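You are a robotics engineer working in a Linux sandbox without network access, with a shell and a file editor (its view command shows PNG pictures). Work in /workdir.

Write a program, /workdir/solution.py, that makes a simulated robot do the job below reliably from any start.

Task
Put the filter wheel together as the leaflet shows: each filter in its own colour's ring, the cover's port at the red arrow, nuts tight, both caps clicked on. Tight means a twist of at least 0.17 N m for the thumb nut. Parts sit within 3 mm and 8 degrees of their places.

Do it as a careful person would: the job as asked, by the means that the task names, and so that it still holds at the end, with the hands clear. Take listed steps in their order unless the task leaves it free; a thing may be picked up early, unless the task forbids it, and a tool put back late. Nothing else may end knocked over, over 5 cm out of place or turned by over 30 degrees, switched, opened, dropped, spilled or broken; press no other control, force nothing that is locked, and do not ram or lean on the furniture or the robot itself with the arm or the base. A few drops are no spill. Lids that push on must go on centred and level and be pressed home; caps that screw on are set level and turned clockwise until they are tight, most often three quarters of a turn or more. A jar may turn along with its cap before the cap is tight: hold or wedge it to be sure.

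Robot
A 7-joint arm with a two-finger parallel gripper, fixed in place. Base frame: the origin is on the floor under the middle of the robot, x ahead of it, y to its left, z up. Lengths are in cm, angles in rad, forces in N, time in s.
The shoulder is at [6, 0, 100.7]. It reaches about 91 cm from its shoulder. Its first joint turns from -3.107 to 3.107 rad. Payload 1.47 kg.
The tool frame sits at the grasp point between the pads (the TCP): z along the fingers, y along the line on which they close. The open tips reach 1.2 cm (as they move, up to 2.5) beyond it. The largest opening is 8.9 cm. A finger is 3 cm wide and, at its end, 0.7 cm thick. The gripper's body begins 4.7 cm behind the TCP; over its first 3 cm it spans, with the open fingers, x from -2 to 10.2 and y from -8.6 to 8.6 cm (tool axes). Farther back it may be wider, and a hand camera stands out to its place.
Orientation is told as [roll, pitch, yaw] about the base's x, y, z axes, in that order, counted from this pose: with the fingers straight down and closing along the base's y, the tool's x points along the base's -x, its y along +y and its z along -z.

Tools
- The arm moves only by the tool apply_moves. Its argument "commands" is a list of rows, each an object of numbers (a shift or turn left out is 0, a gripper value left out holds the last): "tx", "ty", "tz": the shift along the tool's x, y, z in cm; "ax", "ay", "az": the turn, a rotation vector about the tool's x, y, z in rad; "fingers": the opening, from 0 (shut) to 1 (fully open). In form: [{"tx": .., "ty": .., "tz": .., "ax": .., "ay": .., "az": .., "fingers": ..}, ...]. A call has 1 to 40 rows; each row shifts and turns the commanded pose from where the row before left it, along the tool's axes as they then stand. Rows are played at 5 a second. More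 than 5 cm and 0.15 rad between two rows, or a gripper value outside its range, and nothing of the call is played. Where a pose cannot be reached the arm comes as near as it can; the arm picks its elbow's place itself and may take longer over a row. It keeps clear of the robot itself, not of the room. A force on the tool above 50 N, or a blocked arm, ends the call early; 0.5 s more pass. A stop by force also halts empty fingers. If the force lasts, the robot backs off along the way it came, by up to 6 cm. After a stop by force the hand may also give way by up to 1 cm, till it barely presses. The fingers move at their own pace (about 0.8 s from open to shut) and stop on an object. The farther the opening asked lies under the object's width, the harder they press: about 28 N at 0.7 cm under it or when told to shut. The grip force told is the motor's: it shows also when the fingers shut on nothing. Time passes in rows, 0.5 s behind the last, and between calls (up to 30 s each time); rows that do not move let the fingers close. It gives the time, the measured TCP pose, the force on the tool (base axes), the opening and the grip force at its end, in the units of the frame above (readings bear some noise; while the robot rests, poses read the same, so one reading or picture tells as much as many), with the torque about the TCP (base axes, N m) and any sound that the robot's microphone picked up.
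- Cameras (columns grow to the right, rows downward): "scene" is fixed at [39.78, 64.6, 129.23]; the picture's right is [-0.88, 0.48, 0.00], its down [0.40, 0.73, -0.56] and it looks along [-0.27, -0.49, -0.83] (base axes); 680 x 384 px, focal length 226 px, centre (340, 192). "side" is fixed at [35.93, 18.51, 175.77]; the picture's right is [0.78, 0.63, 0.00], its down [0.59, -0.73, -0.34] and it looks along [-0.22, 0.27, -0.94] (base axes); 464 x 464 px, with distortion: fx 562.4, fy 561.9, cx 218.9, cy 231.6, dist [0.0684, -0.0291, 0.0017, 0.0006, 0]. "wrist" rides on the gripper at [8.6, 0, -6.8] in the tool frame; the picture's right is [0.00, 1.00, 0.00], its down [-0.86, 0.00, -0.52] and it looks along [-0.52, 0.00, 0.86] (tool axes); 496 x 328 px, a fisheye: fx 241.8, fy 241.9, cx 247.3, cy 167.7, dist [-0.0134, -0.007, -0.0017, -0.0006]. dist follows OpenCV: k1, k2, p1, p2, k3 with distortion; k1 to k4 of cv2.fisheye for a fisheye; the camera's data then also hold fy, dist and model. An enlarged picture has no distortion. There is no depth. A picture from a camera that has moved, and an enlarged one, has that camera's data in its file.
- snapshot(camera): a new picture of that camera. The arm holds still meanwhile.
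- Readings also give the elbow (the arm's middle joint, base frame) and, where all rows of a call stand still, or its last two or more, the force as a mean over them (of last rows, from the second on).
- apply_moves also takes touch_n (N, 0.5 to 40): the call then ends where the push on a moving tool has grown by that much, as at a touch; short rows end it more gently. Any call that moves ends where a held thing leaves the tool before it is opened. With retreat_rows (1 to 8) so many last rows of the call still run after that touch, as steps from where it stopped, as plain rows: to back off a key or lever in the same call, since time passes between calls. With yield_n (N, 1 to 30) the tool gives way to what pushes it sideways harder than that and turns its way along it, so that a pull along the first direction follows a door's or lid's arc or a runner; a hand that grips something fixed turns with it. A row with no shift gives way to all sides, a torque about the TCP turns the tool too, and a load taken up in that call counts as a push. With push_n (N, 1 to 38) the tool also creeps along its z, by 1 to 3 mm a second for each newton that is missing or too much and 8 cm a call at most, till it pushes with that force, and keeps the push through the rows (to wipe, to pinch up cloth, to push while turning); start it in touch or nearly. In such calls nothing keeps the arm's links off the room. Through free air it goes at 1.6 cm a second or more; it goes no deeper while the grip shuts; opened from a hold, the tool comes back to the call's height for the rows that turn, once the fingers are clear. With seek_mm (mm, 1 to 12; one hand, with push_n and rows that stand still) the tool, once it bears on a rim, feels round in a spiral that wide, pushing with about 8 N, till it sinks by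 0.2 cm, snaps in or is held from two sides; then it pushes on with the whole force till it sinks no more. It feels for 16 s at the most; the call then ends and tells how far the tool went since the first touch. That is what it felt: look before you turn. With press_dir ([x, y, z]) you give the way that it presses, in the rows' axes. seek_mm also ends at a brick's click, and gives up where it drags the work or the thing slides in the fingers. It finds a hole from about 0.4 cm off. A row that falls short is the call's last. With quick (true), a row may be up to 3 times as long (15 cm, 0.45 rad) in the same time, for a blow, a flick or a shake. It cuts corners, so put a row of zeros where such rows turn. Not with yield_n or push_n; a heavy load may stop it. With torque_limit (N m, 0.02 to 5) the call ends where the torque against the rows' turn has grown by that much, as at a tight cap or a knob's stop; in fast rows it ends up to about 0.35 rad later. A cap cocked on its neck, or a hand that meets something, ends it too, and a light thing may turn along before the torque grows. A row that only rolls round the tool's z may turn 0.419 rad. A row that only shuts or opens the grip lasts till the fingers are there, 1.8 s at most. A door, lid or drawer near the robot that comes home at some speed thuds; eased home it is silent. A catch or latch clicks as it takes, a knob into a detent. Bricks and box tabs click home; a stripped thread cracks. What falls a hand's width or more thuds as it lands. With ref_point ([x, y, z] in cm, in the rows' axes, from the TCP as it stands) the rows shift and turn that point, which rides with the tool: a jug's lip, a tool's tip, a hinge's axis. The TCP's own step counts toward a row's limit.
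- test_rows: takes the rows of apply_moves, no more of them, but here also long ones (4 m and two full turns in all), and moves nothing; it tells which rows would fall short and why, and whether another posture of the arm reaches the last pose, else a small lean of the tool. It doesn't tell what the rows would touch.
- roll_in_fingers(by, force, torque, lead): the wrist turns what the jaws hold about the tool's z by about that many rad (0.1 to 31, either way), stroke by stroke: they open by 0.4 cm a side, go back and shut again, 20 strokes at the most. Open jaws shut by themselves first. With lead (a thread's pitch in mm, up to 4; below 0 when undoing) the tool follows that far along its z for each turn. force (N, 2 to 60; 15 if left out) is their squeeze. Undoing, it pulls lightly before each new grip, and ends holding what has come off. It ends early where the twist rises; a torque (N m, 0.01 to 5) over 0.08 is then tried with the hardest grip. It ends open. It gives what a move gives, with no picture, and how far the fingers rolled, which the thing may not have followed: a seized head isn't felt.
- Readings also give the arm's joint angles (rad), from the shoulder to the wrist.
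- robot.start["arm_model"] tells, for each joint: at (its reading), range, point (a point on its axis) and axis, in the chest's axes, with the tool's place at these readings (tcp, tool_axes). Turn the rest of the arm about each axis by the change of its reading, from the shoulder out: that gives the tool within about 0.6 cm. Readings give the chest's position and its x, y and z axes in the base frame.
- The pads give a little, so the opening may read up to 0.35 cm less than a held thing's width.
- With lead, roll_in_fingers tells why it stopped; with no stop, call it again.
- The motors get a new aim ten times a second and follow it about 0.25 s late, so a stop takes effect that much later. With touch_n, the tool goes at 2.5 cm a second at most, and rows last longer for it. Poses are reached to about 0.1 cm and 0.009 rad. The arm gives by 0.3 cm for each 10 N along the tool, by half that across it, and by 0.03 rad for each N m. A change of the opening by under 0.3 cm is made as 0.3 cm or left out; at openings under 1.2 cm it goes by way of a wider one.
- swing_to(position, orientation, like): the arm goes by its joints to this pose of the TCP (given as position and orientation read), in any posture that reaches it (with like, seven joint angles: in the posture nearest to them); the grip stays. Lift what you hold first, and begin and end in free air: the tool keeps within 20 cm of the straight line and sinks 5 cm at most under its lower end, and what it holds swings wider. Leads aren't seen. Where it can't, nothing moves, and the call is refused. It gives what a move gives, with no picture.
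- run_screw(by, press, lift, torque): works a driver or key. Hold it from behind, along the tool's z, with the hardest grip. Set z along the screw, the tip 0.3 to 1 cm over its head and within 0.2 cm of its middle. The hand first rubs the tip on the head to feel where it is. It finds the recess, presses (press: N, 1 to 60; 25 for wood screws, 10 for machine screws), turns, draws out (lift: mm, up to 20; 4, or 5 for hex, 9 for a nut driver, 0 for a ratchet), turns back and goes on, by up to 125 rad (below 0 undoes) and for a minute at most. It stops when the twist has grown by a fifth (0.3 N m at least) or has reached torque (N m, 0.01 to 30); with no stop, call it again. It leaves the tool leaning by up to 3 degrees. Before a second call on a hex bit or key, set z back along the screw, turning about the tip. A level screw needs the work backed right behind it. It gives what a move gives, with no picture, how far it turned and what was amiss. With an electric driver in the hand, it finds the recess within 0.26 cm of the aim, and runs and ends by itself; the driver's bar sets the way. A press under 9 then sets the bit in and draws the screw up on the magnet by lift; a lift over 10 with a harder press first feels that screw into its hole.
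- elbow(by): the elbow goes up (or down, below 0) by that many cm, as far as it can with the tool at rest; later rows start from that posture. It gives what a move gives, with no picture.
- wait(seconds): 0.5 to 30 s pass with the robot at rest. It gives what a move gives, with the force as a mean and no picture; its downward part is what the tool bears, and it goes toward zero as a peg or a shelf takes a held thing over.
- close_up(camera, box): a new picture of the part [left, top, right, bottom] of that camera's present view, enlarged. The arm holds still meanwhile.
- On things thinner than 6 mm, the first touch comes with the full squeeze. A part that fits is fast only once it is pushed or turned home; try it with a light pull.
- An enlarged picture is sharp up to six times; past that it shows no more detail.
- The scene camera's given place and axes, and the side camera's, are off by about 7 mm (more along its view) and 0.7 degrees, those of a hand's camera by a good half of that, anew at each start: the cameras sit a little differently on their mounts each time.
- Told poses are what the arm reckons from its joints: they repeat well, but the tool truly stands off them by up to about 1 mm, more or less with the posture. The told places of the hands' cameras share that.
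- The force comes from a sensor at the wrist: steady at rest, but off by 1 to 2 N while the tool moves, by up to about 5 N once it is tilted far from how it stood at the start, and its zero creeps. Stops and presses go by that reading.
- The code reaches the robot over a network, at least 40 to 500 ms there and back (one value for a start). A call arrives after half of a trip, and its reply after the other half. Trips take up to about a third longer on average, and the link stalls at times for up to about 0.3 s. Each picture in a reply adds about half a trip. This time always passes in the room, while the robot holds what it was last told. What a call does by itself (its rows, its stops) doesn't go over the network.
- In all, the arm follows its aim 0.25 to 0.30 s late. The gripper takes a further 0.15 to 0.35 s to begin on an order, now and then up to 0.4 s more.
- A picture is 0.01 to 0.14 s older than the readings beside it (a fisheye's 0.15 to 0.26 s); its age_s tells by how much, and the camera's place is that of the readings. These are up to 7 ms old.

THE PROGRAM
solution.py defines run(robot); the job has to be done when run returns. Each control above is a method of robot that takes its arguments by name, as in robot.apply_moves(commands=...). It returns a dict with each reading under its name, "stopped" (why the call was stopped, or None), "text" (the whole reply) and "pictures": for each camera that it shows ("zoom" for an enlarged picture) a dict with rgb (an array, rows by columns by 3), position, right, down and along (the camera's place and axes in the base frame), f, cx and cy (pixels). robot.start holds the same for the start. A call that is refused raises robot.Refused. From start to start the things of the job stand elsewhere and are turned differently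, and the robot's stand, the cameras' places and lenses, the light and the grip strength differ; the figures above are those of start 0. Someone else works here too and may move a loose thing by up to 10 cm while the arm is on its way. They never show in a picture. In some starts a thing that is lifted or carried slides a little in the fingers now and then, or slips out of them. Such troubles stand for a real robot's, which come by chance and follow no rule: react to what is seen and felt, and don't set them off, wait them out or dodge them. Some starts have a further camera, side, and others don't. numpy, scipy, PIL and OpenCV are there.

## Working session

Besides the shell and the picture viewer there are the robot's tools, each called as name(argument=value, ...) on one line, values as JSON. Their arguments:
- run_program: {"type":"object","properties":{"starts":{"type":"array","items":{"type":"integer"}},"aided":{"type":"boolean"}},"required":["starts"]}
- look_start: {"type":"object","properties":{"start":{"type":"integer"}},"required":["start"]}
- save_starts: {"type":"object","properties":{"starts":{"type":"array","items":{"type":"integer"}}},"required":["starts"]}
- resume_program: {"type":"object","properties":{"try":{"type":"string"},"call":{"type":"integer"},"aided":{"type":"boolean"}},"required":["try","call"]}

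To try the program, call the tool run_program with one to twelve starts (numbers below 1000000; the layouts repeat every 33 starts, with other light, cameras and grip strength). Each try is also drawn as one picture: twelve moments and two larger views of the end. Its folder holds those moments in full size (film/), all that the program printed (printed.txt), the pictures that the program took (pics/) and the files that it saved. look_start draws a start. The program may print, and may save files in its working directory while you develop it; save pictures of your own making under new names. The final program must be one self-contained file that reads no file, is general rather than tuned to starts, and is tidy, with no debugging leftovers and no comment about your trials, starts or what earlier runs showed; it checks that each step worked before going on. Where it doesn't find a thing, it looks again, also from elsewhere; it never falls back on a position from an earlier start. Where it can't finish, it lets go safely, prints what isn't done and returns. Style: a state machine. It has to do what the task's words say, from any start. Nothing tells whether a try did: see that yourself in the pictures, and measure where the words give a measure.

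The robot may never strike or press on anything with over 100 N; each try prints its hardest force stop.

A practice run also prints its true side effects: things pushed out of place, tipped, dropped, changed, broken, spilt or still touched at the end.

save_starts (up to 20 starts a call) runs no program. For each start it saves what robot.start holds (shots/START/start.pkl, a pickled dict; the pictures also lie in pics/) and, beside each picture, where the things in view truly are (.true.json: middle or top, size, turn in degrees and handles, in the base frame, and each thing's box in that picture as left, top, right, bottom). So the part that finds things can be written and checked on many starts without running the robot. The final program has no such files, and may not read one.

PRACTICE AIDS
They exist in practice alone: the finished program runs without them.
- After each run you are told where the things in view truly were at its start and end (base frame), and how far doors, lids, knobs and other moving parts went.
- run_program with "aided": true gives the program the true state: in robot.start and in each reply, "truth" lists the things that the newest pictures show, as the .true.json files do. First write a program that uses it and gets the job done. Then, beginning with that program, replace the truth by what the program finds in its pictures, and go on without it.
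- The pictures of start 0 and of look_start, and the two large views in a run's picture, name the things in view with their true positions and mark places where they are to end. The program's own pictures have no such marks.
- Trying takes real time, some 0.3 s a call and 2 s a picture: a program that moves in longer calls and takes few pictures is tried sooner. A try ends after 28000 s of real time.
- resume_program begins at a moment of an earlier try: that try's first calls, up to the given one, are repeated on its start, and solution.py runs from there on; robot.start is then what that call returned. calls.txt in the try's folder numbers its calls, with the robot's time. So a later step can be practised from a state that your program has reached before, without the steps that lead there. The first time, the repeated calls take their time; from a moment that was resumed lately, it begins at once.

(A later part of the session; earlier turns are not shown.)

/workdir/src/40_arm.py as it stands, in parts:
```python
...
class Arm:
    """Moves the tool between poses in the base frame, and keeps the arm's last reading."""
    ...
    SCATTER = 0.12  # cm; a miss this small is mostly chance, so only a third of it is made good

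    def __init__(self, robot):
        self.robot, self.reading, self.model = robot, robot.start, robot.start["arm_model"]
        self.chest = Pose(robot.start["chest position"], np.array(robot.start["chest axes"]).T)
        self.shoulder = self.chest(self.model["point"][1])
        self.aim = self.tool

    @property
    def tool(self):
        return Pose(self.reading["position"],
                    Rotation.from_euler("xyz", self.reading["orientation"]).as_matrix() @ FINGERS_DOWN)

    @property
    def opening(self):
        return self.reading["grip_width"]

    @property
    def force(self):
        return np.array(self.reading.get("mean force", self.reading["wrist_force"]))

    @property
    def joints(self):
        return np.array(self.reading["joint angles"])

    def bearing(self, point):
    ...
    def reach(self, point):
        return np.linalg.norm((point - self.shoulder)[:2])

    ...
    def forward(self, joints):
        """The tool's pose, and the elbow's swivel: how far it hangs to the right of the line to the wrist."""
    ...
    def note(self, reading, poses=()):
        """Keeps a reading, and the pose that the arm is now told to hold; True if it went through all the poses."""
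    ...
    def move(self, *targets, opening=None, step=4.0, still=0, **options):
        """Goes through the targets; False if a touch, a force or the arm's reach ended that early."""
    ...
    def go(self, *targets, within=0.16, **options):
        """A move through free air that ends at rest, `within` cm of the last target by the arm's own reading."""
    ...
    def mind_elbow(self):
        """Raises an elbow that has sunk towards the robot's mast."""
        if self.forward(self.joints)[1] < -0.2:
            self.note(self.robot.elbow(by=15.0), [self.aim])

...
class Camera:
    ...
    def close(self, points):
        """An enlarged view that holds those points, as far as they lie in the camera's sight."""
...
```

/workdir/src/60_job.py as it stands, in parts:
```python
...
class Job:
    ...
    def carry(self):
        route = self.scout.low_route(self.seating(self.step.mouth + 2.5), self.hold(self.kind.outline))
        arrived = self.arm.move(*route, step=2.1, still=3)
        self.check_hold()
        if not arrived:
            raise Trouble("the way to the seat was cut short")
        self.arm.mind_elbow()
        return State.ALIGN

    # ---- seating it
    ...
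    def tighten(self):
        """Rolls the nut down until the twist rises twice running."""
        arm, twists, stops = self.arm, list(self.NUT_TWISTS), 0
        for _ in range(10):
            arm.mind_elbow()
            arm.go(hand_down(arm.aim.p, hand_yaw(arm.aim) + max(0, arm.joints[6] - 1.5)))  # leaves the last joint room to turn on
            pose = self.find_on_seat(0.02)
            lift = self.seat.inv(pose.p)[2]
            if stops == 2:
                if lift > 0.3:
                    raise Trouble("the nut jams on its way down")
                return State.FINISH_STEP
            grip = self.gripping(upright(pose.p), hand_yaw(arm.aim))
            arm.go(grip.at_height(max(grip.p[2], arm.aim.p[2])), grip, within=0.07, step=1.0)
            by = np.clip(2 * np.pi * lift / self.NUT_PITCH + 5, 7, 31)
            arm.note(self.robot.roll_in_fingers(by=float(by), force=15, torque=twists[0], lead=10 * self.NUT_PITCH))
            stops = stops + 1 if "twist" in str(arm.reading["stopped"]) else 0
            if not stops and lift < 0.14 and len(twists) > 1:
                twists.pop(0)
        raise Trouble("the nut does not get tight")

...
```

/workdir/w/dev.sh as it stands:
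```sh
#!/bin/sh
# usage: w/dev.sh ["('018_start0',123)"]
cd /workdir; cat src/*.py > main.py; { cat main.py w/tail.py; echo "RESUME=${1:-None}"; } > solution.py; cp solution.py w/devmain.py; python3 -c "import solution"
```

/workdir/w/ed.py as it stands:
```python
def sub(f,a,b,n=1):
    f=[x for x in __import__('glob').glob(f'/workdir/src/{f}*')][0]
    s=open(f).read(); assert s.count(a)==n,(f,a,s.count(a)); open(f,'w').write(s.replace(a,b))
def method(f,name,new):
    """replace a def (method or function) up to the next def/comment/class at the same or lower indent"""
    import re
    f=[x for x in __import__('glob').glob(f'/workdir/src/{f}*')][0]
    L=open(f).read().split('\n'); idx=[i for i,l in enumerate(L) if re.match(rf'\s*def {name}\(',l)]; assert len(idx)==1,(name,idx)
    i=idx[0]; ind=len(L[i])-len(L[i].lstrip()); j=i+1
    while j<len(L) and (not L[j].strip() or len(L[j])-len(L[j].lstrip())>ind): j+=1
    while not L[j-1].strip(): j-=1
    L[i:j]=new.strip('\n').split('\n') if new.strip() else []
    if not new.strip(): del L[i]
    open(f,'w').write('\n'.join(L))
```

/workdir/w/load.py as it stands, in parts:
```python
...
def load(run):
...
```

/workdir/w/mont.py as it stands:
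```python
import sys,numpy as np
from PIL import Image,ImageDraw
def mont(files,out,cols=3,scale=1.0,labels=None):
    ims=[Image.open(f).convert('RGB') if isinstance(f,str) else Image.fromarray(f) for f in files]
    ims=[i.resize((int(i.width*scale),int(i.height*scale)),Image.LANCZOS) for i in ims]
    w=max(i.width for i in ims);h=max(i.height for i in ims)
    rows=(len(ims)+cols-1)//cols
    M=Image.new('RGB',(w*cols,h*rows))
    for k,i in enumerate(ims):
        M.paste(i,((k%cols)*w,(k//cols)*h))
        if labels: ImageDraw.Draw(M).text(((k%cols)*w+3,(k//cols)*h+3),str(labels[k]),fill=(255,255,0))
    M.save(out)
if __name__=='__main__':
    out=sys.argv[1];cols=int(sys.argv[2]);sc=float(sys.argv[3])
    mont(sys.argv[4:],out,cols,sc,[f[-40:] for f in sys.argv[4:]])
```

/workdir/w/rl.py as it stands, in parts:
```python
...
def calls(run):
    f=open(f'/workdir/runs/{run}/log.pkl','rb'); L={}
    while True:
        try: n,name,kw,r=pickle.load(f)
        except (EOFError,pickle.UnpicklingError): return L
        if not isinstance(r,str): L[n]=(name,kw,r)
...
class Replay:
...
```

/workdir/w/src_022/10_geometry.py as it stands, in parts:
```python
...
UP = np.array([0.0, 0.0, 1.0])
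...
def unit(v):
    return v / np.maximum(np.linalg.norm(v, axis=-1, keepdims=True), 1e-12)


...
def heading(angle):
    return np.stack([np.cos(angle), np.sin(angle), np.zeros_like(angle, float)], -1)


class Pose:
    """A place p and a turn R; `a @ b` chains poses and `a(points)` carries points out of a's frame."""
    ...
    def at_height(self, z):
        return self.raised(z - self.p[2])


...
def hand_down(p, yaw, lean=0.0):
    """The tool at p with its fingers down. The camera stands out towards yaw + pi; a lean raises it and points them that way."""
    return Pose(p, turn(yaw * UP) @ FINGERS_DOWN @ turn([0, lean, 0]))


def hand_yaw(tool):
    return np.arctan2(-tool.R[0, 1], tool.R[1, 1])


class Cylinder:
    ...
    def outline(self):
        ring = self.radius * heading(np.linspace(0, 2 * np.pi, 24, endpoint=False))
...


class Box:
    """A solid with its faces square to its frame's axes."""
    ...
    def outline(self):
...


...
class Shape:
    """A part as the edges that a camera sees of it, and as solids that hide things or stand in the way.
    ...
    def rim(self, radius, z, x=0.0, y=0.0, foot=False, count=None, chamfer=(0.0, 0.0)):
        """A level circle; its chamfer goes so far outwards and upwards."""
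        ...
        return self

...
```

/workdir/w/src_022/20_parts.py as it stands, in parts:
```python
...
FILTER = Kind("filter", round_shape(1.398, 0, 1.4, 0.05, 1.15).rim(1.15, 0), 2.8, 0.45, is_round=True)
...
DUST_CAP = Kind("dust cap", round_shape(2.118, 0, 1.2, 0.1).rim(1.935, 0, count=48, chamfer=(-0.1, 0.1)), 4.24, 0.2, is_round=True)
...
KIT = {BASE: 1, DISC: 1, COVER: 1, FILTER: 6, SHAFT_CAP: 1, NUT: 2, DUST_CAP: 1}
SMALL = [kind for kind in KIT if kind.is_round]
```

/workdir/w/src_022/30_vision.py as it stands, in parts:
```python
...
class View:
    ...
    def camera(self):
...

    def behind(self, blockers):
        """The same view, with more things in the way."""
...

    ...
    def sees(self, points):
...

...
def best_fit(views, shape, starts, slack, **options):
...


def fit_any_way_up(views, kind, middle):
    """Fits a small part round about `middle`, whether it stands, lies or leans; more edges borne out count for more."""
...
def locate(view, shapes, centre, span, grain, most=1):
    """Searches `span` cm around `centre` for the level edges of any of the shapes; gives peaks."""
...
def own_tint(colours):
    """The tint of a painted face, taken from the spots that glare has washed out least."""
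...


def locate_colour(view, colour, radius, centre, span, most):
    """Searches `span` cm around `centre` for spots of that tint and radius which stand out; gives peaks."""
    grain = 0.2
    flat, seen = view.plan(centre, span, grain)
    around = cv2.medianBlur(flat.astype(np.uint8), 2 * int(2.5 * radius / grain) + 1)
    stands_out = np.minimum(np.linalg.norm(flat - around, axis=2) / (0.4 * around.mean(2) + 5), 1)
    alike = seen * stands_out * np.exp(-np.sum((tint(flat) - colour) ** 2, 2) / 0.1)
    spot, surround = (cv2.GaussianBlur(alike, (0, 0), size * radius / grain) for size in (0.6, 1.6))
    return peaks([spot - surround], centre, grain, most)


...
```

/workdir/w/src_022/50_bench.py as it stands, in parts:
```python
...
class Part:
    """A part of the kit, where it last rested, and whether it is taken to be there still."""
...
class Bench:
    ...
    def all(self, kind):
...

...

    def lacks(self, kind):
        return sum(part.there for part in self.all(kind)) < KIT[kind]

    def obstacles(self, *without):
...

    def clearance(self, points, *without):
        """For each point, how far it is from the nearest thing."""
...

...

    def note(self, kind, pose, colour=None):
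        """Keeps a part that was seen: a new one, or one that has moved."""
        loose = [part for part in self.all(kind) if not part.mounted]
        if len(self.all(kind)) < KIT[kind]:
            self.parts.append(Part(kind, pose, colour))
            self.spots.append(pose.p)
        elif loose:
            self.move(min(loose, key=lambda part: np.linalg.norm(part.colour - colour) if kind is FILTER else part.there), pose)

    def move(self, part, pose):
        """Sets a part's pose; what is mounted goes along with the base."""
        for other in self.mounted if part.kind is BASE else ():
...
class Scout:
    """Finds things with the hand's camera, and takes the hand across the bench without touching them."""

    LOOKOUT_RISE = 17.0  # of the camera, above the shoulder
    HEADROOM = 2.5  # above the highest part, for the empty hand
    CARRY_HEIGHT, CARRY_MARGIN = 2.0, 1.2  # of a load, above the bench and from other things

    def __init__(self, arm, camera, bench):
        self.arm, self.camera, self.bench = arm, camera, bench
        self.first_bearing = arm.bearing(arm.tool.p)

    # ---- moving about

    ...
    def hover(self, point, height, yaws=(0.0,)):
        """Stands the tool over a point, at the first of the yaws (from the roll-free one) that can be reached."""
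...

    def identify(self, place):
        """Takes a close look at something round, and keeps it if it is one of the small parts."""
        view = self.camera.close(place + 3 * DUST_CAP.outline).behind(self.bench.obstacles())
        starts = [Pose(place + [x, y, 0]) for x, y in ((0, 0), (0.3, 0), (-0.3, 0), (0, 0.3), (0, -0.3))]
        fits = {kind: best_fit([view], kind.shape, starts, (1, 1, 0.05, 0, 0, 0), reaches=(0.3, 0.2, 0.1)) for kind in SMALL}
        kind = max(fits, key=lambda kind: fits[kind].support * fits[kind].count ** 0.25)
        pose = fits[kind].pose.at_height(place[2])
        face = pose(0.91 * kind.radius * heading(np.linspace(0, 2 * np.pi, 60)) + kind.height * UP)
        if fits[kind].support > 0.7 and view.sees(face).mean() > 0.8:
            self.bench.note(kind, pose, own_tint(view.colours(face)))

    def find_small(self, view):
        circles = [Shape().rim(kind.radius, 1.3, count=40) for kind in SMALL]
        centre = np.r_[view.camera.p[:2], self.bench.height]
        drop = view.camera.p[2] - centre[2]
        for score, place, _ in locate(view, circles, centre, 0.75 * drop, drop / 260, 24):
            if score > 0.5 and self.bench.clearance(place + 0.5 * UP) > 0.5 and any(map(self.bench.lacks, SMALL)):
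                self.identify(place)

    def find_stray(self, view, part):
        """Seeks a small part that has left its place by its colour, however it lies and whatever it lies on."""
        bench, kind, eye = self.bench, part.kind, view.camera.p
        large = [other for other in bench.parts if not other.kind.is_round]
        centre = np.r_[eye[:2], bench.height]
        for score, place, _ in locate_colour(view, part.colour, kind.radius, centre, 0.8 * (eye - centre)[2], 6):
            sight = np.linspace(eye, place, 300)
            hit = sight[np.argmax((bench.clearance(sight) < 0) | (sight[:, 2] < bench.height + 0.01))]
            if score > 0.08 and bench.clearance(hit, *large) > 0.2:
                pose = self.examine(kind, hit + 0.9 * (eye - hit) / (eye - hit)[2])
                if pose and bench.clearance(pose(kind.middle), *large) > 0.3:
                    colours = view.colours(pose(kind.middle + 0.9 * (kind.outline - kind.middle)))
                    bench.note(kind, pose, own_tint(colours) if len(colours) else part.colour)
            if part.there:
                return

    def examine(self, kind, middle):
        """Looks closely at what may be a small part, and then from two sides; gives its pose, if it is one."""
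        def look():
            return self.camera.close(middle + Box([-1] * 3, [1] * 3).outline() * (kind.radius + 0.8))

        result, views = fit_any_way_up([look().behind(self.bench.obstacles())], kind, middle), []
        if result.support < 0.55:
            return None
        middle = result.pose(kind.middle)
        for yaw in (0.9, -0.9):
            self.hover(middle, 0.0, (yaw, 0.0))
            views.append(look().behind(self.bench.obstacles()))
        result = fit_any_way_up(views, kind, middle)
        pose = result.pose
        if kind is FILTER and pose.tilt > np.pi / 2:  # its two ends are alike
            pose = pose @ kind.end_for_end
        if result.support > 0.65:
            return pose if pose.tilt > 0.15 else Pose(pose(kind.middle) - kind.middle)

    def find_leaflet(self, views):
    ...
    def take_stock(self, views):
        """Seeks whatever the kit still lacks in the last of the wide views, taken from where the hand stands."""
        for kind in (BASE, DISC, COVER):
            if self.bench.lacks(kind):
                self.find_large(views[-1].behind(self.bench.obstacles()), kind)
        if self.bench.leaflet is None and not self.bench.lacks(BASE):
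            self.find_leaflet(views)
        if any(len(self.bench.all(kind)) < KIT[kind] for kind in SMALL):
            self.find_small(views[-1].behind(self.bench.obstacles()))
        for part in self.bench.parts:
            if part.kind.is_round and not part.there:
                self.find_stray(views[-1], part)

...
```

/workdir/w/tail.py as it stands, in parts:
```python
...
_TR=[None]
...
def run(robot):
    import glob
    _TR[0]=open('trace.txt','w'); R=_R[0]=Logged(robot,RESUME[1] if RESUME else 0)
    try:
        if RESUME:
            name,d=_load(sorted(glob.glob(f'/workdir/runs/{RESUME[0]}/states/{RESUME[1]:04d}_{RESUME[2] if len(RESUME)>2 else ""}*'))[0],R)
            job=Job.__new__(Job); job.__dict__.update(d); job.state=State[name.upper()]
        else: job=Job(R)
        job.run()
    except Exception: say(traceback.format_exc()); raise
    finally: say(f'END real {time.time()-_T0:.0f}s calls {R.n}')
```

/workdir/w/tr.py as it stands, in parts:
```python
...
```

```bash
cd /workdir; grep -n "any_way\[2\]" runs/*/trace.txt | grep -E "s=(0\.[6-9]|1\.)" | sed -E 's/from \[[^]]*\]//' | cut -c1-170
```

```text
runs/021_start31/trace.txt:389:      any_way[2] filter  s=0.93 n=244 mid=[44.47 41.62 74.86] tilt=0.01
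runs/021_start40/trace.txt:657:      any_way[2] thumb nut  s=0.64 n=339 mid=[12.76 66.8  75.12] tilt=1.65
runs/021_start40/trace.txt:1043:      any_way[2] thumb nut  s=0.81 n=229 mid=[ 8.9  64.78 75.41] tilt=1.77
runs/021_start46/trace.txt:351:      any_way[2] filter  s=0.94 n=245 mid=[46.82 32.74 74.79] tilt=0.01
runs/021_start47/trace.txt:332:      any_way[2] filter  s=0.99 n=244 mid=[36.35 29.39 74.74] tilt=0.01
runs/021_start54/trace.txt:582:      any_way[2] dust cap  s=0.99 n=142 mid=[31.39 61.43 74.63] tilt=0.00
runs/021_start62/trace.txt:159:      any_way[2] shaft cap  s=0.98 n=165 mid=[41.06 54.27 74.75] tilt=0.00
runs/021_start62/trace.txt:273:      any_way[2] filter  s=0.93 n=244 mid=[41.58 41.51 74.81] tilt=0.00
runs/021_start62/trace.txt:655:      any_way[2] dust cap  s=0.99 n=138 mid=[39.18 61.37 74.76] tilt=0.01
runs/022_start40/trace.txt:140:      any_way[2] shaft cap  s=0.98 n=165 mid=[25.1  62.11 74.73] tilt=0.00
runs/022_start40/trace.txt:232:      any_way[2] filter  s=0.95 n=244 mid=[37.09 44.74 74.85] tilt=0.00
runs/022_start42/trace.txt:205:      any_way[2] filter  s=0.95 n=244 mid=[29.6  32.89 74.8 ] tilt=0.00
runs/022_start71/trace.txt:223:      any_way[2] filter  s=0.95 n=244 mid=[40.86 34.91 74.77] tilt=0.01
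runs/022_start71/trace.txt:335:      any_way[2] filter  s=0.70 n=219 mid=[40.76 35.08 75.16] tilt=0.02
runs/022_start71/trace.txt:443:      any_way[2] filter  s=0.90 n=31 mid=[-25.12  85.48  74.9 ] tilt=1.53
runs/022_start71/trace.txt:469:      any_way[2] filter  s=0.95 n=244 mid=[40.83 34.91 74.72] tilt=0.01
runs/022_start76/trace.txt:357:      any_way[2] filter  s=0.96 n=244 mid=[34.89 43.56 74.84] tilt=0.01
runs/022_start77/trace.txt:210:      any_way[2] shaft cap  s=1.00 n=166 mid=[43.75 45.35 74.66] tilt=0.00
runs/022_start78/trace.txt:571:      any_way[2] dust cap  s=0.95 n=138 mid=[38.08 64.11 74.73] tilt=0.01
runs/022_start90/trace.txt:293:      any_way[2] filter  s=0.95 n=241 mid=[54.88 47.64 74.88] tilt=0.00
```

```bash
cd /workdir; python3 - <<'EOF'
exec(open('/workdir/w/ed.py').read())
sub('30','''def locate_colour(''','''def tint_of(views, kind, pose):
    """The tint of a small part, from the faces of it that look towards the camera."""
    out = heading(np.linspace(0, 2 * np.pi, 60))
    ends = 0.91 * kind.radius * out
    points = pose(np.r_[ends + kind.core[0], ends + kind.height * UP, kind.radius * out + kind.middle])
    normals = np.r_[0 * out - UP, 0 * out + UP, out] @ pose.R.T
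    facing = [(unit(view.camera.p - points) * normals).sum(1) for view in views]
    colours = np.concatenate([view.colours(points[cosines > 0.85 * cosines.max()]) for view, cosines in zip(views, facing)])
    return own_tint(colours) if len(colours) > 10 else None


def locate_colour(''')
method('50','note','''    def note(self, kind, pose, colour=None):
        """Keeps a part that was seen: a new one, or one that was missing. Filters are told apart by their colours."""
        loose = [part for part in self.all(kind) if not part.mounted]
        if len(self.all(kind)) < KIT[kind]:
            self.parts.append(Part(kind, pose, colour))
            self.spots.append(pose.p)
        elif loose:
            part = min(loose, key=lambda part: 0.1 * part.there + (np.linalg.norm(part.colour - colour) if kind is FILTER else 0))
            if not part.there:
                self.move(part, pose)
''')
method('50','identify','''    def identify(self, place):
        """Takes a close look at a circle, the top or the foot of something, and keeps that if it is one of the small parts."""
        view = self.camera.close(place + 3 * DUST_CAP.outline).behind(self.bench.obstacles())
        away = (place - view.camera.p) * [1, 1, 0] * self.CIRCLE_HEIGHT / (view.camera.p - place)[2]
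        starts = [Pose(place + share * away + [x, y, 0]) for share in (0, 0.5, 1) for x, y in ((0, 0), (0.3, 0), (-0.3, 0), (0, 0.3), (0, -0.3))]
        fits = {kind: best_fit([view], kind.shape, starts, (1, 1, 0.05, 0, 0, 0), reaches=(0.3, 0.2, 0.1)) for kind in SMALL}
        kind = max(fits, key=lambda kind: fits[kind].support * fits[kind].count ** 0.25)
        pose = fits[kind].pose.at_height(place[2])
        if fits[kind].support > 0.7 and view.sees(pose(kind.outline)).mean() > 0.75:
            self.keep([view], kind, pose)

    def keep(self, views, kind, pose):
        colour = tint_of(views, kind, pose)
        if colour is not None:
            self.bench.note(kind, pose, colour)

    def circles(self, view, kinds):
        """The free places on the bench where the view shows a circle as large as one of those kinds."""
        shapes = [Shape().rim(kind.radius, self.CIRCLE_HEIGHT, count=40) for kind in kinds]
        centre = np.r_[view.camera.p[:2], self.bench.height]
        drop = view.camera.p[2] - centre[2]
        for score, place, _ in locate(view.behind(self.bench.obstacles()), shapes, centre, 0.75 * drop, drop / 260, 24):
            if score > 0.5 and self.bench.clearance(place + 0.5 * UP) > 0.5:
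                yield place

    def colour_spots(self, view, part):
        """Where the view shows a spot of the part's colour, on the bench or on one of the large parts."""
        bench, eye = self.bench, view.camera.p
        centre = np.r_[eye[:2], bench.height]
        for score, place, _ in locate_colour(view, part.colour, part.kind.radius, centre, 0.8 * (eye - centre)[2], 6):
            sight = np.linspace(eye, place, 300)
            hit = sight[np.argmax((bench.clearance(sight) < 0) | (sight[:, 2] < bench.height + 0.01))]
            if score > 0.08 and bench.clearance(hit, *bench.large) > 0.2:
                yield hit + 0.9 * (eye - hit) / (eye - hit)[2]
''')
method('50','find_small','')
method('50','find_stray','''    def find_stray(self, view, part):
        """Seeks a small part that has left its place, however it lies and whatever it lies on."""
        standing = (place + part.kind.middle for place in itertools.islice(self.circles(view, [part.kind]), 3))
        for middle in itertools.chain(standing, self.colour_spots(view, part)):
            if self.arm.reach(middle) < self.FARTHEST:
                self.examine(part.kind, middle)
            if part.there:
                return
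''')
method('50','examine','''    def examine(self, kind, middle):
        """Looks closely at what may be a part of that kind, and then from two sides, and keeps it if it is one."""
        def look():
            return self.camera.close(middle + Box([-1] * 3, [1] * 3).outline() * (kind.radius + 0.8))

        result, views = fit_any_way_up([look().behind(self.bench.obstacles())], kind, middle), []
        if result.support < 0.55:
            return
        middle = result.pose(kind.middle)
        for yaw in (0.9, -0.9):
            self.hover(middle, 0.0, (yaw, 0.0))
            views.append(look().behind(self.bench.obstacles()))
        result = fit_any_way_up(views, kind, middle)
        pose, middle = result.pose, result.pose(kind.middle)
        if kind is FILTER and pose.tilt > np.pi / 2:  # its two ends are alike
            pose = pose @ kind.end_for_end
        if result.support > 0.72 and result.count > 80 and self.bench.clearance(middle, *self.bench.large) > 0.3:
            self.keep(views, kind, pose if pose.tilt > 0.15 else Pose(middle - kind.middle))
''')
sub('50','''        if any(len(self.bench.all(kind)) < KIT[kind] for kind in SMALL):
            self.find_small(views[-1].behind(self.bench.obstacles()))
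''','''        if self.bench.incomplete:
            for place in self.circles(views[-1], SMALL):
                if self.bench.incomplete:
                    self.identify(place)
''')
sub('50','''    def lacks(self, kind):''','''    @property
    def large(self):
        return [part for part in self.parts if not part.kind.is_round]

    @property
    def incomplete(self):
        """Whether some of the small parts have never been seen."""
        return any(len(self.all(kind)) < KIT[kind] for kind in SMALL)

    def lacks(self, kind):''')
sub('50','''    HEADROOM = 2.5''','''    CIRCLE_HEIGHT = 1.3  # at which the tops of the small parts are sought
    FARTHEST = 86.0  # from the shoulder, for a part that the hand can still take
    HEADROOM = 2.5''')
EOF
sh w/dev.sh; ls w | head -100; sed -n 1,40p w/tb.py
```

```text
__pycache__
a.png
b0.pkl
build.sh
c1.py
c2.py
c3.py
c4.py
c5.py
dev.py
dev.sh
devmain.py
ed.py
exp.py
exp_tip.py
f1.py
g_all.py
g_b2.py
g_base.py
g_disc.py
geo.py
harness.py
load.py
m0.pkl
m1.pkl
mont.py
rl.py
s1.py
s2.py
s3.py
s4.py
s5.py
s6.py
s7.py
s8.py
src_018
src_019
src_021
src_022
sum.py
sw.py
t1.py
t2.py
t3.py
t4.py
tail.py
tb.py
tr.py
tt.py
viewlog.py
z1.py
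z2.py
import sys,re,subprocess
# troubles of a run, with call numbers
for run in sys.argv[1:]:
    n=0; st=''; out=[]
    for l in open(f'/workdir/runs/{run}/trace.txt'):
        m=re.match(r'  #(\d+)',l)
        if m: n=int(m.group(1))
        m=re.match(r'== (\w+) @\d+ \[(.*?)\]',l)
        if m:
            if m.group(1) in('TAMP','TURN_OVER') or (m.group(1)=='ALIGN' and st.split()[0]!='CARRY'): out.append(f'  @{n} {m.group(1)} after {st}')
            st=m.group(1)+' '+m.group(2)
        if l.startswith('!!'): out.append(f'  @{n} {st}: {l[11:80].strip()}')
        if l.startswith('END'): end=l.strip()
    print(run,end); print('\n'.join(out[:14]))
```

```bash
cd /workdir; python3 - <<'EOF'
exec(open('/workdir/w/ed.py').read())
sub('50','''view.sees(pose(kind.outline)).mean() > 0.75:''','''view.sees(pose(kind.outline * [1, 1, 0] + kind.height * UP)).mean() > 0.8:''')
EOF
sh w/dev.sh; python3 w/tr.py 022_start71 95 125 -p | head -70
```

```text
 #95 mv[2] t=213.3 p=[20.28,39.45,83.25] o=[-2.484] F=[0.25,0.51,-0.56] w=2.69/0.2 
== CHECK @95 [shaft cap]
 #96 mv[6] t=215.5 p=[20.24,39.52,86.15] o=[-2.484] F=[-0.07,0.21,-0.03] w=2.69/0.0 
 #97 close_up  
   find_on_seat SHAFT_CAP s=0.94 n=84 p=[20.31 39.52 80.55] yaw=137.7 tilt=0.002
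== FINISH_STEP @97 [shaft cap]
== APPROACH @97 [filter 1]
 #99 mv[17] t=223.0 p=[49.15,46.79,88.44] o=[-0.7] F=[0.18,0.33,-0.01] w=3.99/0.0 
 #100 close_up  
   confirm FILTER s=0.87 n=122 p=[49.06 46.96 74.25] yaw=0.0 tilt=0.000
== GRASP @100 [filter 1]
 #101 mv[26] {touch_n: 5.0} t=230.0 p=[49.13,46.93,77.65] o=[-0.7] F=[-0.02,0.37,-0.09] w=3.99/0.0 
 #102 close_up  
   confirm FILTER s=0.99 n=123 p=[49.11 46.97 74.09] yaw=0.0 tilt=0.000
 #103 mv[8] {touch_n: 5.0} t=234.4 p=[49.13,46.92,76.96] o=[-0.7] F=[0.12,0.28,0.06] w=3.99/0.1 
 #104 mv[2] t=236.3 p=[49.14,46.92,76.97] o=[-0.7] F=[0.13,0.25,0.13] w=2.76/23.9 
 #105 mv[4] {touch_n: 7.0} t=238.1 p=[49.14,47.01,78.04] o=[-0.7] F=[-0.1,0.2,-0.2] w=2.76/24.1 
== CARRY @105 [filter 1] hold=[ 0.04 -0.  2.88] [ 0. -0. -0.7]
 #106 mv[26] t=245.3 p=[15.92,40.37,84.84] o=[-0.737] F=[-0.07,0.21,-0.16] w=2.76/24.0 
== ALIGN @106 [filter 1] hold=[ 0.04 -0.  2.88] [ 0. -0. -0.7]
 #107 close_up  
   measure_hold FILTER s=0.99 n=98 p=[15.89 40.4 82. ] yaw=-2.1 tilt=0.003
   measure_seat DISC s=0.82 n=107 p=[20.26 39.52 78.48] yaw=137.9 tilt=0.000
 #108 mv[8] {touch_n: 5.0} t=248.9 p=[15.88,40.38,83.13] o=[-0.737] F=[0.04,0.26,-0.16] w=2.76/23.7 
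 #109 close_up  
   measure_hold FILTER s=1.00 n=98 p=[15.85 40.41 80.29] yaw=-2.1 tilt=0.005
   measure_seat DISC s=0.94 n=70 p=[20.26 39.53 78.51] yaw=138.0 tilt=0.000
 #110 mv[6] {touch_n: 5.0} t=252.0 p=[15.89,40.39,82.3] o=[-0.737] F=[0.07,0.23,0.0] w=2.76/24.1 
== INSERT @110 [filter 1] hold=[ 0.03 -0.01 2.84] [ 0.01 -0.01 -0.7 ]
 #111 mv[7] {touch_n: 5.0} t=254.5 p=[15.92,40.39,81.6] o=[-0.737] F=[0.2,0.5,0.8] w=2.76/24.0 [TOUCH@7
 #112 mv[2] t=256.3 p=[15.91,40.39,81.6] o=[-0.737] F=[0.11,0.41,0.25] w=3.43/0.2 
== CHECK @112 [filter 1]
 #113 mv[7] t=258.6 p=[15.88,40.4,84.59] o=[-0.737] F=[0.08,0.18,-0.02] w=3.43/0.1 
 #114 close_up  
   find_on_seat FILTER s=0.95 n=98 p=[15.84 40.44 78.72] yaw=138.0 tilt=0.002
== FINISH_STEP @114 [filter 1]
== APPROACH @114 [filter 2]
 #116 mv[12] t=265.3 p=[33.5,35.34,88.4] o=[-1.747] F=[0.19,0.26,0.03] w=3.95/0.0 
 #117 close_up  
   confirm FILTER s=0.89 n=122 p=[33.52 35.32 74.1 ] yaw=-0.0 tilt=0.000
== GRASP @117 [filter 2]
 #118 mv[26] {touch_n: 5.0} t=272.2 p=[33.52,35.34,77.59] o=[-1.747] F=[0.08,0.53,-0.07] w=3.95/0.0 
 #119 close_up  
   confirm FILTER s=0.09 n=119 p=[33.8 35.63 73.97] yaw=-0.0 tilt=0.000
   confirm FILTER s=0.12 n=105 p=[34.01 36.15 74.48] yaw=-0.0 tilt=0.000
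!! TROUBLE the part is not where it was
== RECOVER @119 [filter 2]
 #120 mv[9] t=285.6 p=[33.5,35.36,88.35] o=[-1.747] F=[-0.08,0.35,0.09] w=3.95/0.1 
== APPROACH @120 [filter 2]
== SEARCH @120 [filter 2]
 #122 mv[7] t=288.6 p=[33.48,35.25,100.1] o=[-1.885] F=[0.0,0.16,0.19] w=3.95/0.0 
 #123 snapshot {} 
 #124 close_up  
   any_way[1] filter from [17.98 35.06 80.11] s=0.44 n=126 mid=[18.07 35.11 80.12] tilt=0.79
 #125 close_up  
   any_way[1] filter from [40.88 34.46 74.97] s=0.83 n=121 mid=[40.84 34.92 75.02] tilt=0.02
```

```bash
cd /workdir; python3 - <<'EOF'
s=open('w/tail.py').read()
s=s.replace('''    import glob
    _TR[0]=open''','''    import glob
    global RESUME
    if isinstance(RESUME,list):
        def gap(c):
            f=open(f'/workdir/runs/{c[0]}/log.pkl','rb')
            while True:
                n,_,_,r=pickle.load(f)
                if n==c[1] and isinstance(r,dict): return np.linalg.norm(np.array(r['position'])-robot.start['position'])+abs(r['time_s']-robot.start['time_s'])/100
        RESUME=min(RESUME,key=gap) if robot.start['time_s']>0 else None
    _TR[0]=open''')
open('w/tail.py','w').write(s)
EOF
sh w/dev.sh "[('022_start71',120,'search'),('022_start90',315,'carry')]"; ls runs/022_start71/states | grep 0120; ls runs/022_start90/states | grep 0315; sed -n '118,122p' runs/022_start71/calls.txt | cut -c1-150;  sed -n '313,317p' runs/022_start90/calls.txt | cut -c1-150
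```

```text
0120_approach.pkl
0120_search.pkl
0315_carry.pkl
118 272.2 s apply_moves
119 272.7 s close_up
120 285.6 s apply_moves
121 286.1 s test_rows
122 288.6 s apply_moves
313 912.6 s apply_moves
314 914.2 s apply_moves
315 915.8 s apply_moves
316 922.5 s apply_moves
317 922.8 s close_up
```

resume_program(try="022_start71", call=120, aided=true)

```text
start 71: the program ran to its end; ended at 1112 s after 233 calls; force stops 0; side effects: none; picture: runs/023_start71/film.png
truly, at the start (base frame, cm): filter wheel base middle [20.3, 39.5, 78.6], turned 78.0 degrees; filter disc middle [-5.7, 33.4, 75.0], turned 29.0 degrees; camera filter middle [39.2, 41.4, 74.7], turned 2.0 degrees; camera filter middle [34.3, 30.0, 74.7], turned 105.0 degrees; camera filter middle [52.0, 31.9, 74.7], turned -56.0 degrees; camera filter middle [49.1, 47.0, 74.7], turned -32.0 degrees; camera filter middle [33.5, 35.4, 74.7], turned -90.0 degrees; camera filter middle [34.5, 41.8, 74.7], turned -15.0 degrees; wheel cover middle [-7.3, 58.8, 77.1], turned 0.0 degrees; shaft cap middle [31.9, 58.7, 74.6], turned -19.0 degrees; thumb nut middle [39.8, 48.4, 74.7], turned -169.0 degrees; thumb nut middle [49.7, 55.3, 74.7], turned -21.0 degrees; dust cap middle [14.7, 58.3, 74.6], turned 10.0 degrees
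truly, at the end (base frame, cm): filter wheel base middle [20.3, 39.5, 78.6], turned 78.0 degrees; filter disc middle [20.3, 39.5, 79.4], turned 78.0 degrees; camera filter middle [24.7, 38.6, 79.3], turned -1.0 degrees; camera filter middle [23.3, 42.9, 79.3], turned 102.0 degrees; camera filter middle [18.9, 43.9, 79.3], turned -58.0 degrees; camera filter middle [15.8, 40.5, 79.3], turned -33.0 degrees; camera filter middle [17.2, 36.2, 79.3], turned -97.0 degrees; camera filter middle [21.6, 35.2, 79.3], turned 22.0 degrees; wheel cover middle [20.3, 39.6, 81.1], turned 78.0 degrees; shaft cap middle [20.3, 39.5, 81.0], turned -21.0 degrees; thumb nut middle [18.5, 31.2, 83.1], turned -136.0 degrees; thumb nut middle [22.0, 47.8, 83.1], turned 15.0 degrees; dust cap middle [24.7, 38.6, 83.8], turned 9.0 degrees; leaflet middle [14.5, 79.8, 87.3], turned -4.0 degrees
The filter wheel is put together.
```

resume_program(try="022_start90", call=315, aided=true)

```text
start 90: the program ran to its end; ended at 1170 s after 50 calls; force stops 0; side effects: none; picture: runs/024_start90/film.png
truly, at the start (base frame, cm): filter wheel base middle [28.4, 35.2, 78.6], turned 88.0 degrees; filter disc middle [5.9, 35.5, 75.0], turned 178.0 degrees; camera filter middle [48.0, 45.0, 74.7], turned -97.0 degrees; camera filter middle [43.1, 31.6, 74.7], turned 70.0 degrees; camera filter middle [55.3, 30.2, 74.7], turned 71.0 degrees; camera filter middle [55.7, 41.0, 74.7], turned 50.0 degrees; camera filter middle [47.5, 50.5, 74.7], turned -20.0 degrees; camera filter middle [41.6, 46.7, 74.7], turned 69.0 degrees; wheel cover middle [5.4, 59.3, 77.1], turned 177.0 degrees; shaft cap middle [21.8, 60.7, 74.6], turned -55.0 degrees; thumb nut middle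 [35.0, 54.9, 74.7], turned 125.0 degrees; thumb nut middle [55.1, 59.4, 74.7], turned 180.0 degrees; dust cap middle [33.0, 61.1, 74.6], turned -144.0 degrees
truly, at the end (base frame, cm): filter wheel base middle [28.3, 35.2, 78.6], turned 87.0 degrees; filter disc middle [28.3, 35.2, 79.4], turned 87.0 degrees; camera filter middle [32.8, 35.0, 79.3], turned -99.0 degrees; camera filter middle [30.8, 39.0, 79.3], turned 65.0 degrees; camera filter middle [26.3, 39.3, 79.3], turned 68.0 degrees; camera filter middle [23.9, 35.5, 79.3], turned 47.0 degrees; camera filter middle [25.9, 31.4, 79.3], turned -23.0 degrees; camera filter middle [30.4, 31.2, 79.3], turned 65.0 degrees; wheel cover middle [28.4, 35.3, 81.1], turned 87.0 degrees; shaft cap middle [28.3, 35.2, 81.0], turned -57.0 degrees; thumb nut middle [28.7, 43.7, 83.1], turned 145.0 degrees; thumb nut middle [27.9, 26.7, 83.1], turned -142.0 degrees; dust cap middle [32.8, 35.0, 83.8], turned -146.0 degrees
The filter wheel is put together.
```

```bash
cd /workdir; python3 w/tr.py 023_start71 120 140 | head -40; python3 - <<'EOF'
exec(open('/workdir/w/rl.py').read())
run='024_start90'
L=calls(run); arm=Arm(Replay('022_start90',0))
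for n,(name,kw,r) in sorted(L.items()):
    if name in('snapshot','close_up','test_rows'): continue
    j=np.array(r['joint angles']); sw=arm.forward(j)[1]
    arm.reading=r
    if n<350: print(n,name[:8],len(kw.get('commands',[])),kw.get('by',''),kw.get('torque',''),'p',r['position'],'yaw %.2f'%hand_yaw(arm.tool),'j',j,'sw %.2f'%sw,r.get('fingers rolled',''), (r['stopped'] or '')[:50])
    if name=='elbow': print(r['text'][-300:])
EOF
```

```text
 #122 mv[7] t=288.5 p=[33.45,35.3,100.06] o=[-2.045] F=[-0.12,0.25,0.15] w=3.95/0.0 
 #123 snapshot {} 
   any_way[1] filter from [40.78 34.92 74.75] s=0.83 n=120 mid=[40.87 34.9 74.85] tilt=0.02
 #126 mv[11] t=302.8 p=[40.86,34.94,88.39] o=[-1.134] F=[0.33,0.46,-0.17] w=3.95/0.1 
 #129 mv[17] t=308.4 p=[40.83,34.93,88.42] o=[-2.932] F=[0.3,0.35,-0.16] w=3.95/0.0 
   any_way[2] filter from [40.87 34.9 74.85] s=0.94 n=244 mid=[40.87 34.92 74.81] tilt=0.01
== APPROACH @130 [filter 2]
 #132 mv[13] t=329.4 p=[40.89,34.9,88.44] o=[-1.742] F=[0.14,0.52,-0.07] w=3.95/0.1 
   confirm FILTER s=0.93 n=122 p=[40.88 34.9 74.12] yaw=0.0 tilt=0.000
== GRASP @133 [filter 2]
 #134 mv[26] {touch_n: 5.0} t=336.4 p=[40.89,34.93,77.85] o=[-1.744] F=[0.25,0.31,-0.16] w=3.95/0.0 
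   confirm FILTER s=0.92 n=123 p=[40.86 34.95 74.13] yaw=0.0 tilt=0.000
 #136 mv[8] {touch_n: 5.0} t=340.3 p=[40.9,34.93,77.14] o=[-1.744] F=[0.11,0.39,-0.21] w=3.95/0.1 
 #137 mv[2] t=342.1 p=[40.9,34.93,77.16] o=[-1.744] F=[0.07,0.33,0.1] w=2.76/24.7 
 #138 mv[4] {touch_n: 7.0} t=343.9 p=[40.88,34.9,78.12] o=[-1.744] F=[0.2,0.4,-0.4] w=2.76/24.7 
== CARRY @138 [filter 2] hold=[ 0.01 -0.  3.03] [ 0.  0.  -1.74]
 #139 mv[21] t=349.6 p=[17.27,36.13,85.61] o=[-1.779] F=[0.03,0.3,-0.29] w=2.76/24.8 
 #140 elbow[0] {by: 15.0} t=350.9 p=[17.26,36.12,85.6] o=[-1.779] F=[0.0,0.1,-0.3] w=2.76/24.8 [out of reach,approached as far as the arm can: row 1]
== ALIGN @140 [filter 2] hold=[ 0.01 -0.  3.03] [ 0.  0.  -1.74]
315 start 0   p [50.54, 48.9, 77.84] yaw -0.70 j [ 0.47  0.97  0.57  1.27 -0.53  1.05 -1.34] sw 0.46  
316 apply_mo 25   p [27.94, 26.8, 88.76] yaw 0.29 j [-0.01 -0.47  0.88  2.57  0.44  0.93 -2.9 ] sw -0.39  
317 elbow 0 15.0  p [27.92, 26.79, 88.76] yaw 0.30 j [ 0.36 -0.35  0.52  2.59  0.22  0.87 -2.73] sw -0.19  
 [0.04, 0.11, 0.01]
grip_width: 2.35
grasp_force: 25.0
joint angles: [0.361, -0.349, 0.522, 2.59, 0.222, 0.871, -2.731]
elbow: [-0.3, 0.39, 129.8]
out of reach, approached as far as the arm can: row 1
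chest position: [-0.0, 0.01, 100.7]
chest axes: [[1.0, 0.0, 0.0], [0.0, 1.0, 0.0], [0.0, 0.0, 1.0]]
319 apply_mo 7   p [27.84, 26.76, 87.38] yaw 0.30 j [ 0.36 -0.32  0.53  2.62  0.22  0.82 -2.72] sw -0.17  
321 apply_mo 6   p [27.87, 26.75, 86.46] yaw 0.30 j [ 0.36 -0.3   0.54  2.63  0.21  0.78 -2.72] sw -0.17  
322 apply_mo 6   p [27.84, 26.69, 85.88] yaw 0.30 j [ 0.36 -0.29  0.54  2.64  0.21  0.76 -2.71] sw -0.16  stopped in row 5: the force on the tool changed by
323 apply_mo 14   p [27.9, 26.79, 85.86] yaw -1.09 j [ 0.14 -0.33  0.76  2.62  0.32  0.79 -1.41] sw -0.24  
324 apply_mo 14   p [28.0, 26.77, 85.83] yaw -2.48 j [-0.1  -0.42  0.99  2.62  0.49  0.83 -0.16] sw -0.37  
325 apply_mo 14   p [27.97, 26.66, 85.82] yaw 2.42 j [-0.33 -0.64  1.2   2.59  0.76  0.97  1.03] sw -0.63  
326 apply_mo 1   p [27.97, 26.66, 85.82] yaw 2.42 j [-0.33 -0.64  1.2   2.59  0.76  0.97  1.03] sw -0.63  
327 apply_mo 13   p [27.97, 26.66, 85.82] yaw 2.42 j [-0.33 -0.64  1.2   2.59  0.76  0.97  1.03] sw -0.63  stopped in row 3: the force on the tool changed by
328 apply_mo 2   p [27.97, 26.66, 85.82] yaw 2.42 j [-0.33 -0.64  1.2   2.59  0.76  0.97  1.03] sw -0.63  
329 elbow 0 15.0  p [28.05, 26.69, 85.81] yaw 2.42 j [ 0.21 -0.31  0.68  2.63  0.28  0.77  1.39] sw -0.20  
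 [0.03, 0.12, 0.01]
grip_width: 3.05
grasp_force: 0.1
joint angles: [0.209, -0.309, 0.681, 2.634, 0.284, 0.768, 1.386]
elbow: [0.41, 2.19, 129.88]
out of reach, approached as far as the arm can: row 1
chest position: [-0.0, 0.01, 100.7]
chest axes: [[1.0, 0.0, 0.0], [0.0, 1.0, 0.0], [0.0, 0.0, 1.0]]
330 apply_mo 4   p [28.04, 26.69, 85.81] yaw 2.42 j [ 0.21 -0.31  0.68  2.63  0.29  0.77  1.39] sw -0.21  
332 apply_mo 5   p [27.92, 26.75, 85.8] yaw 2.42 j [ 0.21 -0.31  0.68  2.63  0.29  0.77  1.39] sw -0.21  
333 roll_in_ 0 31.0 0.25 p [27.91, 26.71, 85.6] yaw 0.66 j [-0.03 -0.39  0.94  2.62  0.43  0.8   3.04] sw -0.33 17.453 
334 elbow 0 15.0  p [27.91, 26.71, 85.6] yaw 0.66 j [-0.03 -0.39  0.94  2.62  0.43  0.8   3.04] sw -0.33  
e: [0.09, 0.09, 0.0]
grip_width: 3.55
grasp_force: 0.0
joint angles: [-0.031, -0.386, 0.935, 2.625, 0.426, 0.801, 3.04]
elbow: [-2.0, 4.5, 128.99]
out of reach, approached as far as the arm can: row 1
chest position: [-0.0, 0.01, 100.7]
chest axes: [[1.0, 0.0, 0.0], [0.0, 1.0, 0.0], [0.0, 0.0, 1.0]]
335 apply_mo 15   p [27.89, 26.72, 85.6] yaw 2.20 j [ 0.24 -0.3   0.66  2.64  0.27  0.75  1.62] sw -0.20  
337 apply_mo 5   p [28.0, 26.65, 85.51] yaw 2.20 j [ 0.24 -0.3   0.66  2.64  0.27  0.75  1.61] sw -0.19  
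338 roll_in_ 0 21.126486379020026 0.25 p [27.91, 26.74, 85.23] yaw 1.91 j [ 0.21 -0.29  0.69  2.64  0.28  0.74  1.91] sw -0.20 16.877 the twist at the wrist rose to the torque asked fo
339 apply_mo 6   p [27.89, 26.76, 85.22] yaw 2.31 j [ 0.27 -0.28  0.63  2.64  0.25  0.74  1.53] sw -0.17  
341 apply_mo 5   p [27.92, 26.66, 85.22] yaw 2.31 j [ 0.27 -0.28  0.62  2.64  0.25  0.74  1.52] sw -0.17  
342 roll_in_ 0 7.0 0.25 p [27.92, 26.65, 85.21] yaw 1.89 j [ 0.21 -0.29  0.69  2.64  0.28  0.74  1.92] sw -0.20 0.349 the twist at the wrist rose to the torque asked fo
343 apply_mo 7   p [27.92, 26.66, 85.22] yaw 2.31 j [ 0.27 -0.28  0.62  2.64  0.25  0.74  1.52] sw -0.17  
346 apply_mo 29   p [32.96, 60.6, 89.23] yaw -0.69 j [ 0.72  0.89  0.76  1.14 -0.59  1.32 -1.02] sw 0.58  
348 apply_mo 29   p [32.95, 61.14, 77.3] yaw -0.70 j [ 0.73  1.06  0.71  1.21 -0.69  1.11 -0.97] sw 0.61  
```

```bash
cd /workdir; python3 - <<'EOF'
exec(open('/workdir/w/ed.py').read())
sub('60','''            arm.mind_elbow()
            arm.go(hand_down(arm.aim.p, hand_yaw(arm.aim) + max(0, arm.joints[6] - 1.5)))  # leaves the last joint room to turn on
''','''            arm.go(hand_down(arm.aim.p, hand_yaw(arm.aim) + max(0, arm.joints[6] - 1.5)))  # leaves the last joint room to turn on
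            arm.mind_elbow()
''')
EOF
sh w/dev.sh; cp -r src w/src_025
```

```text
(no output)
```

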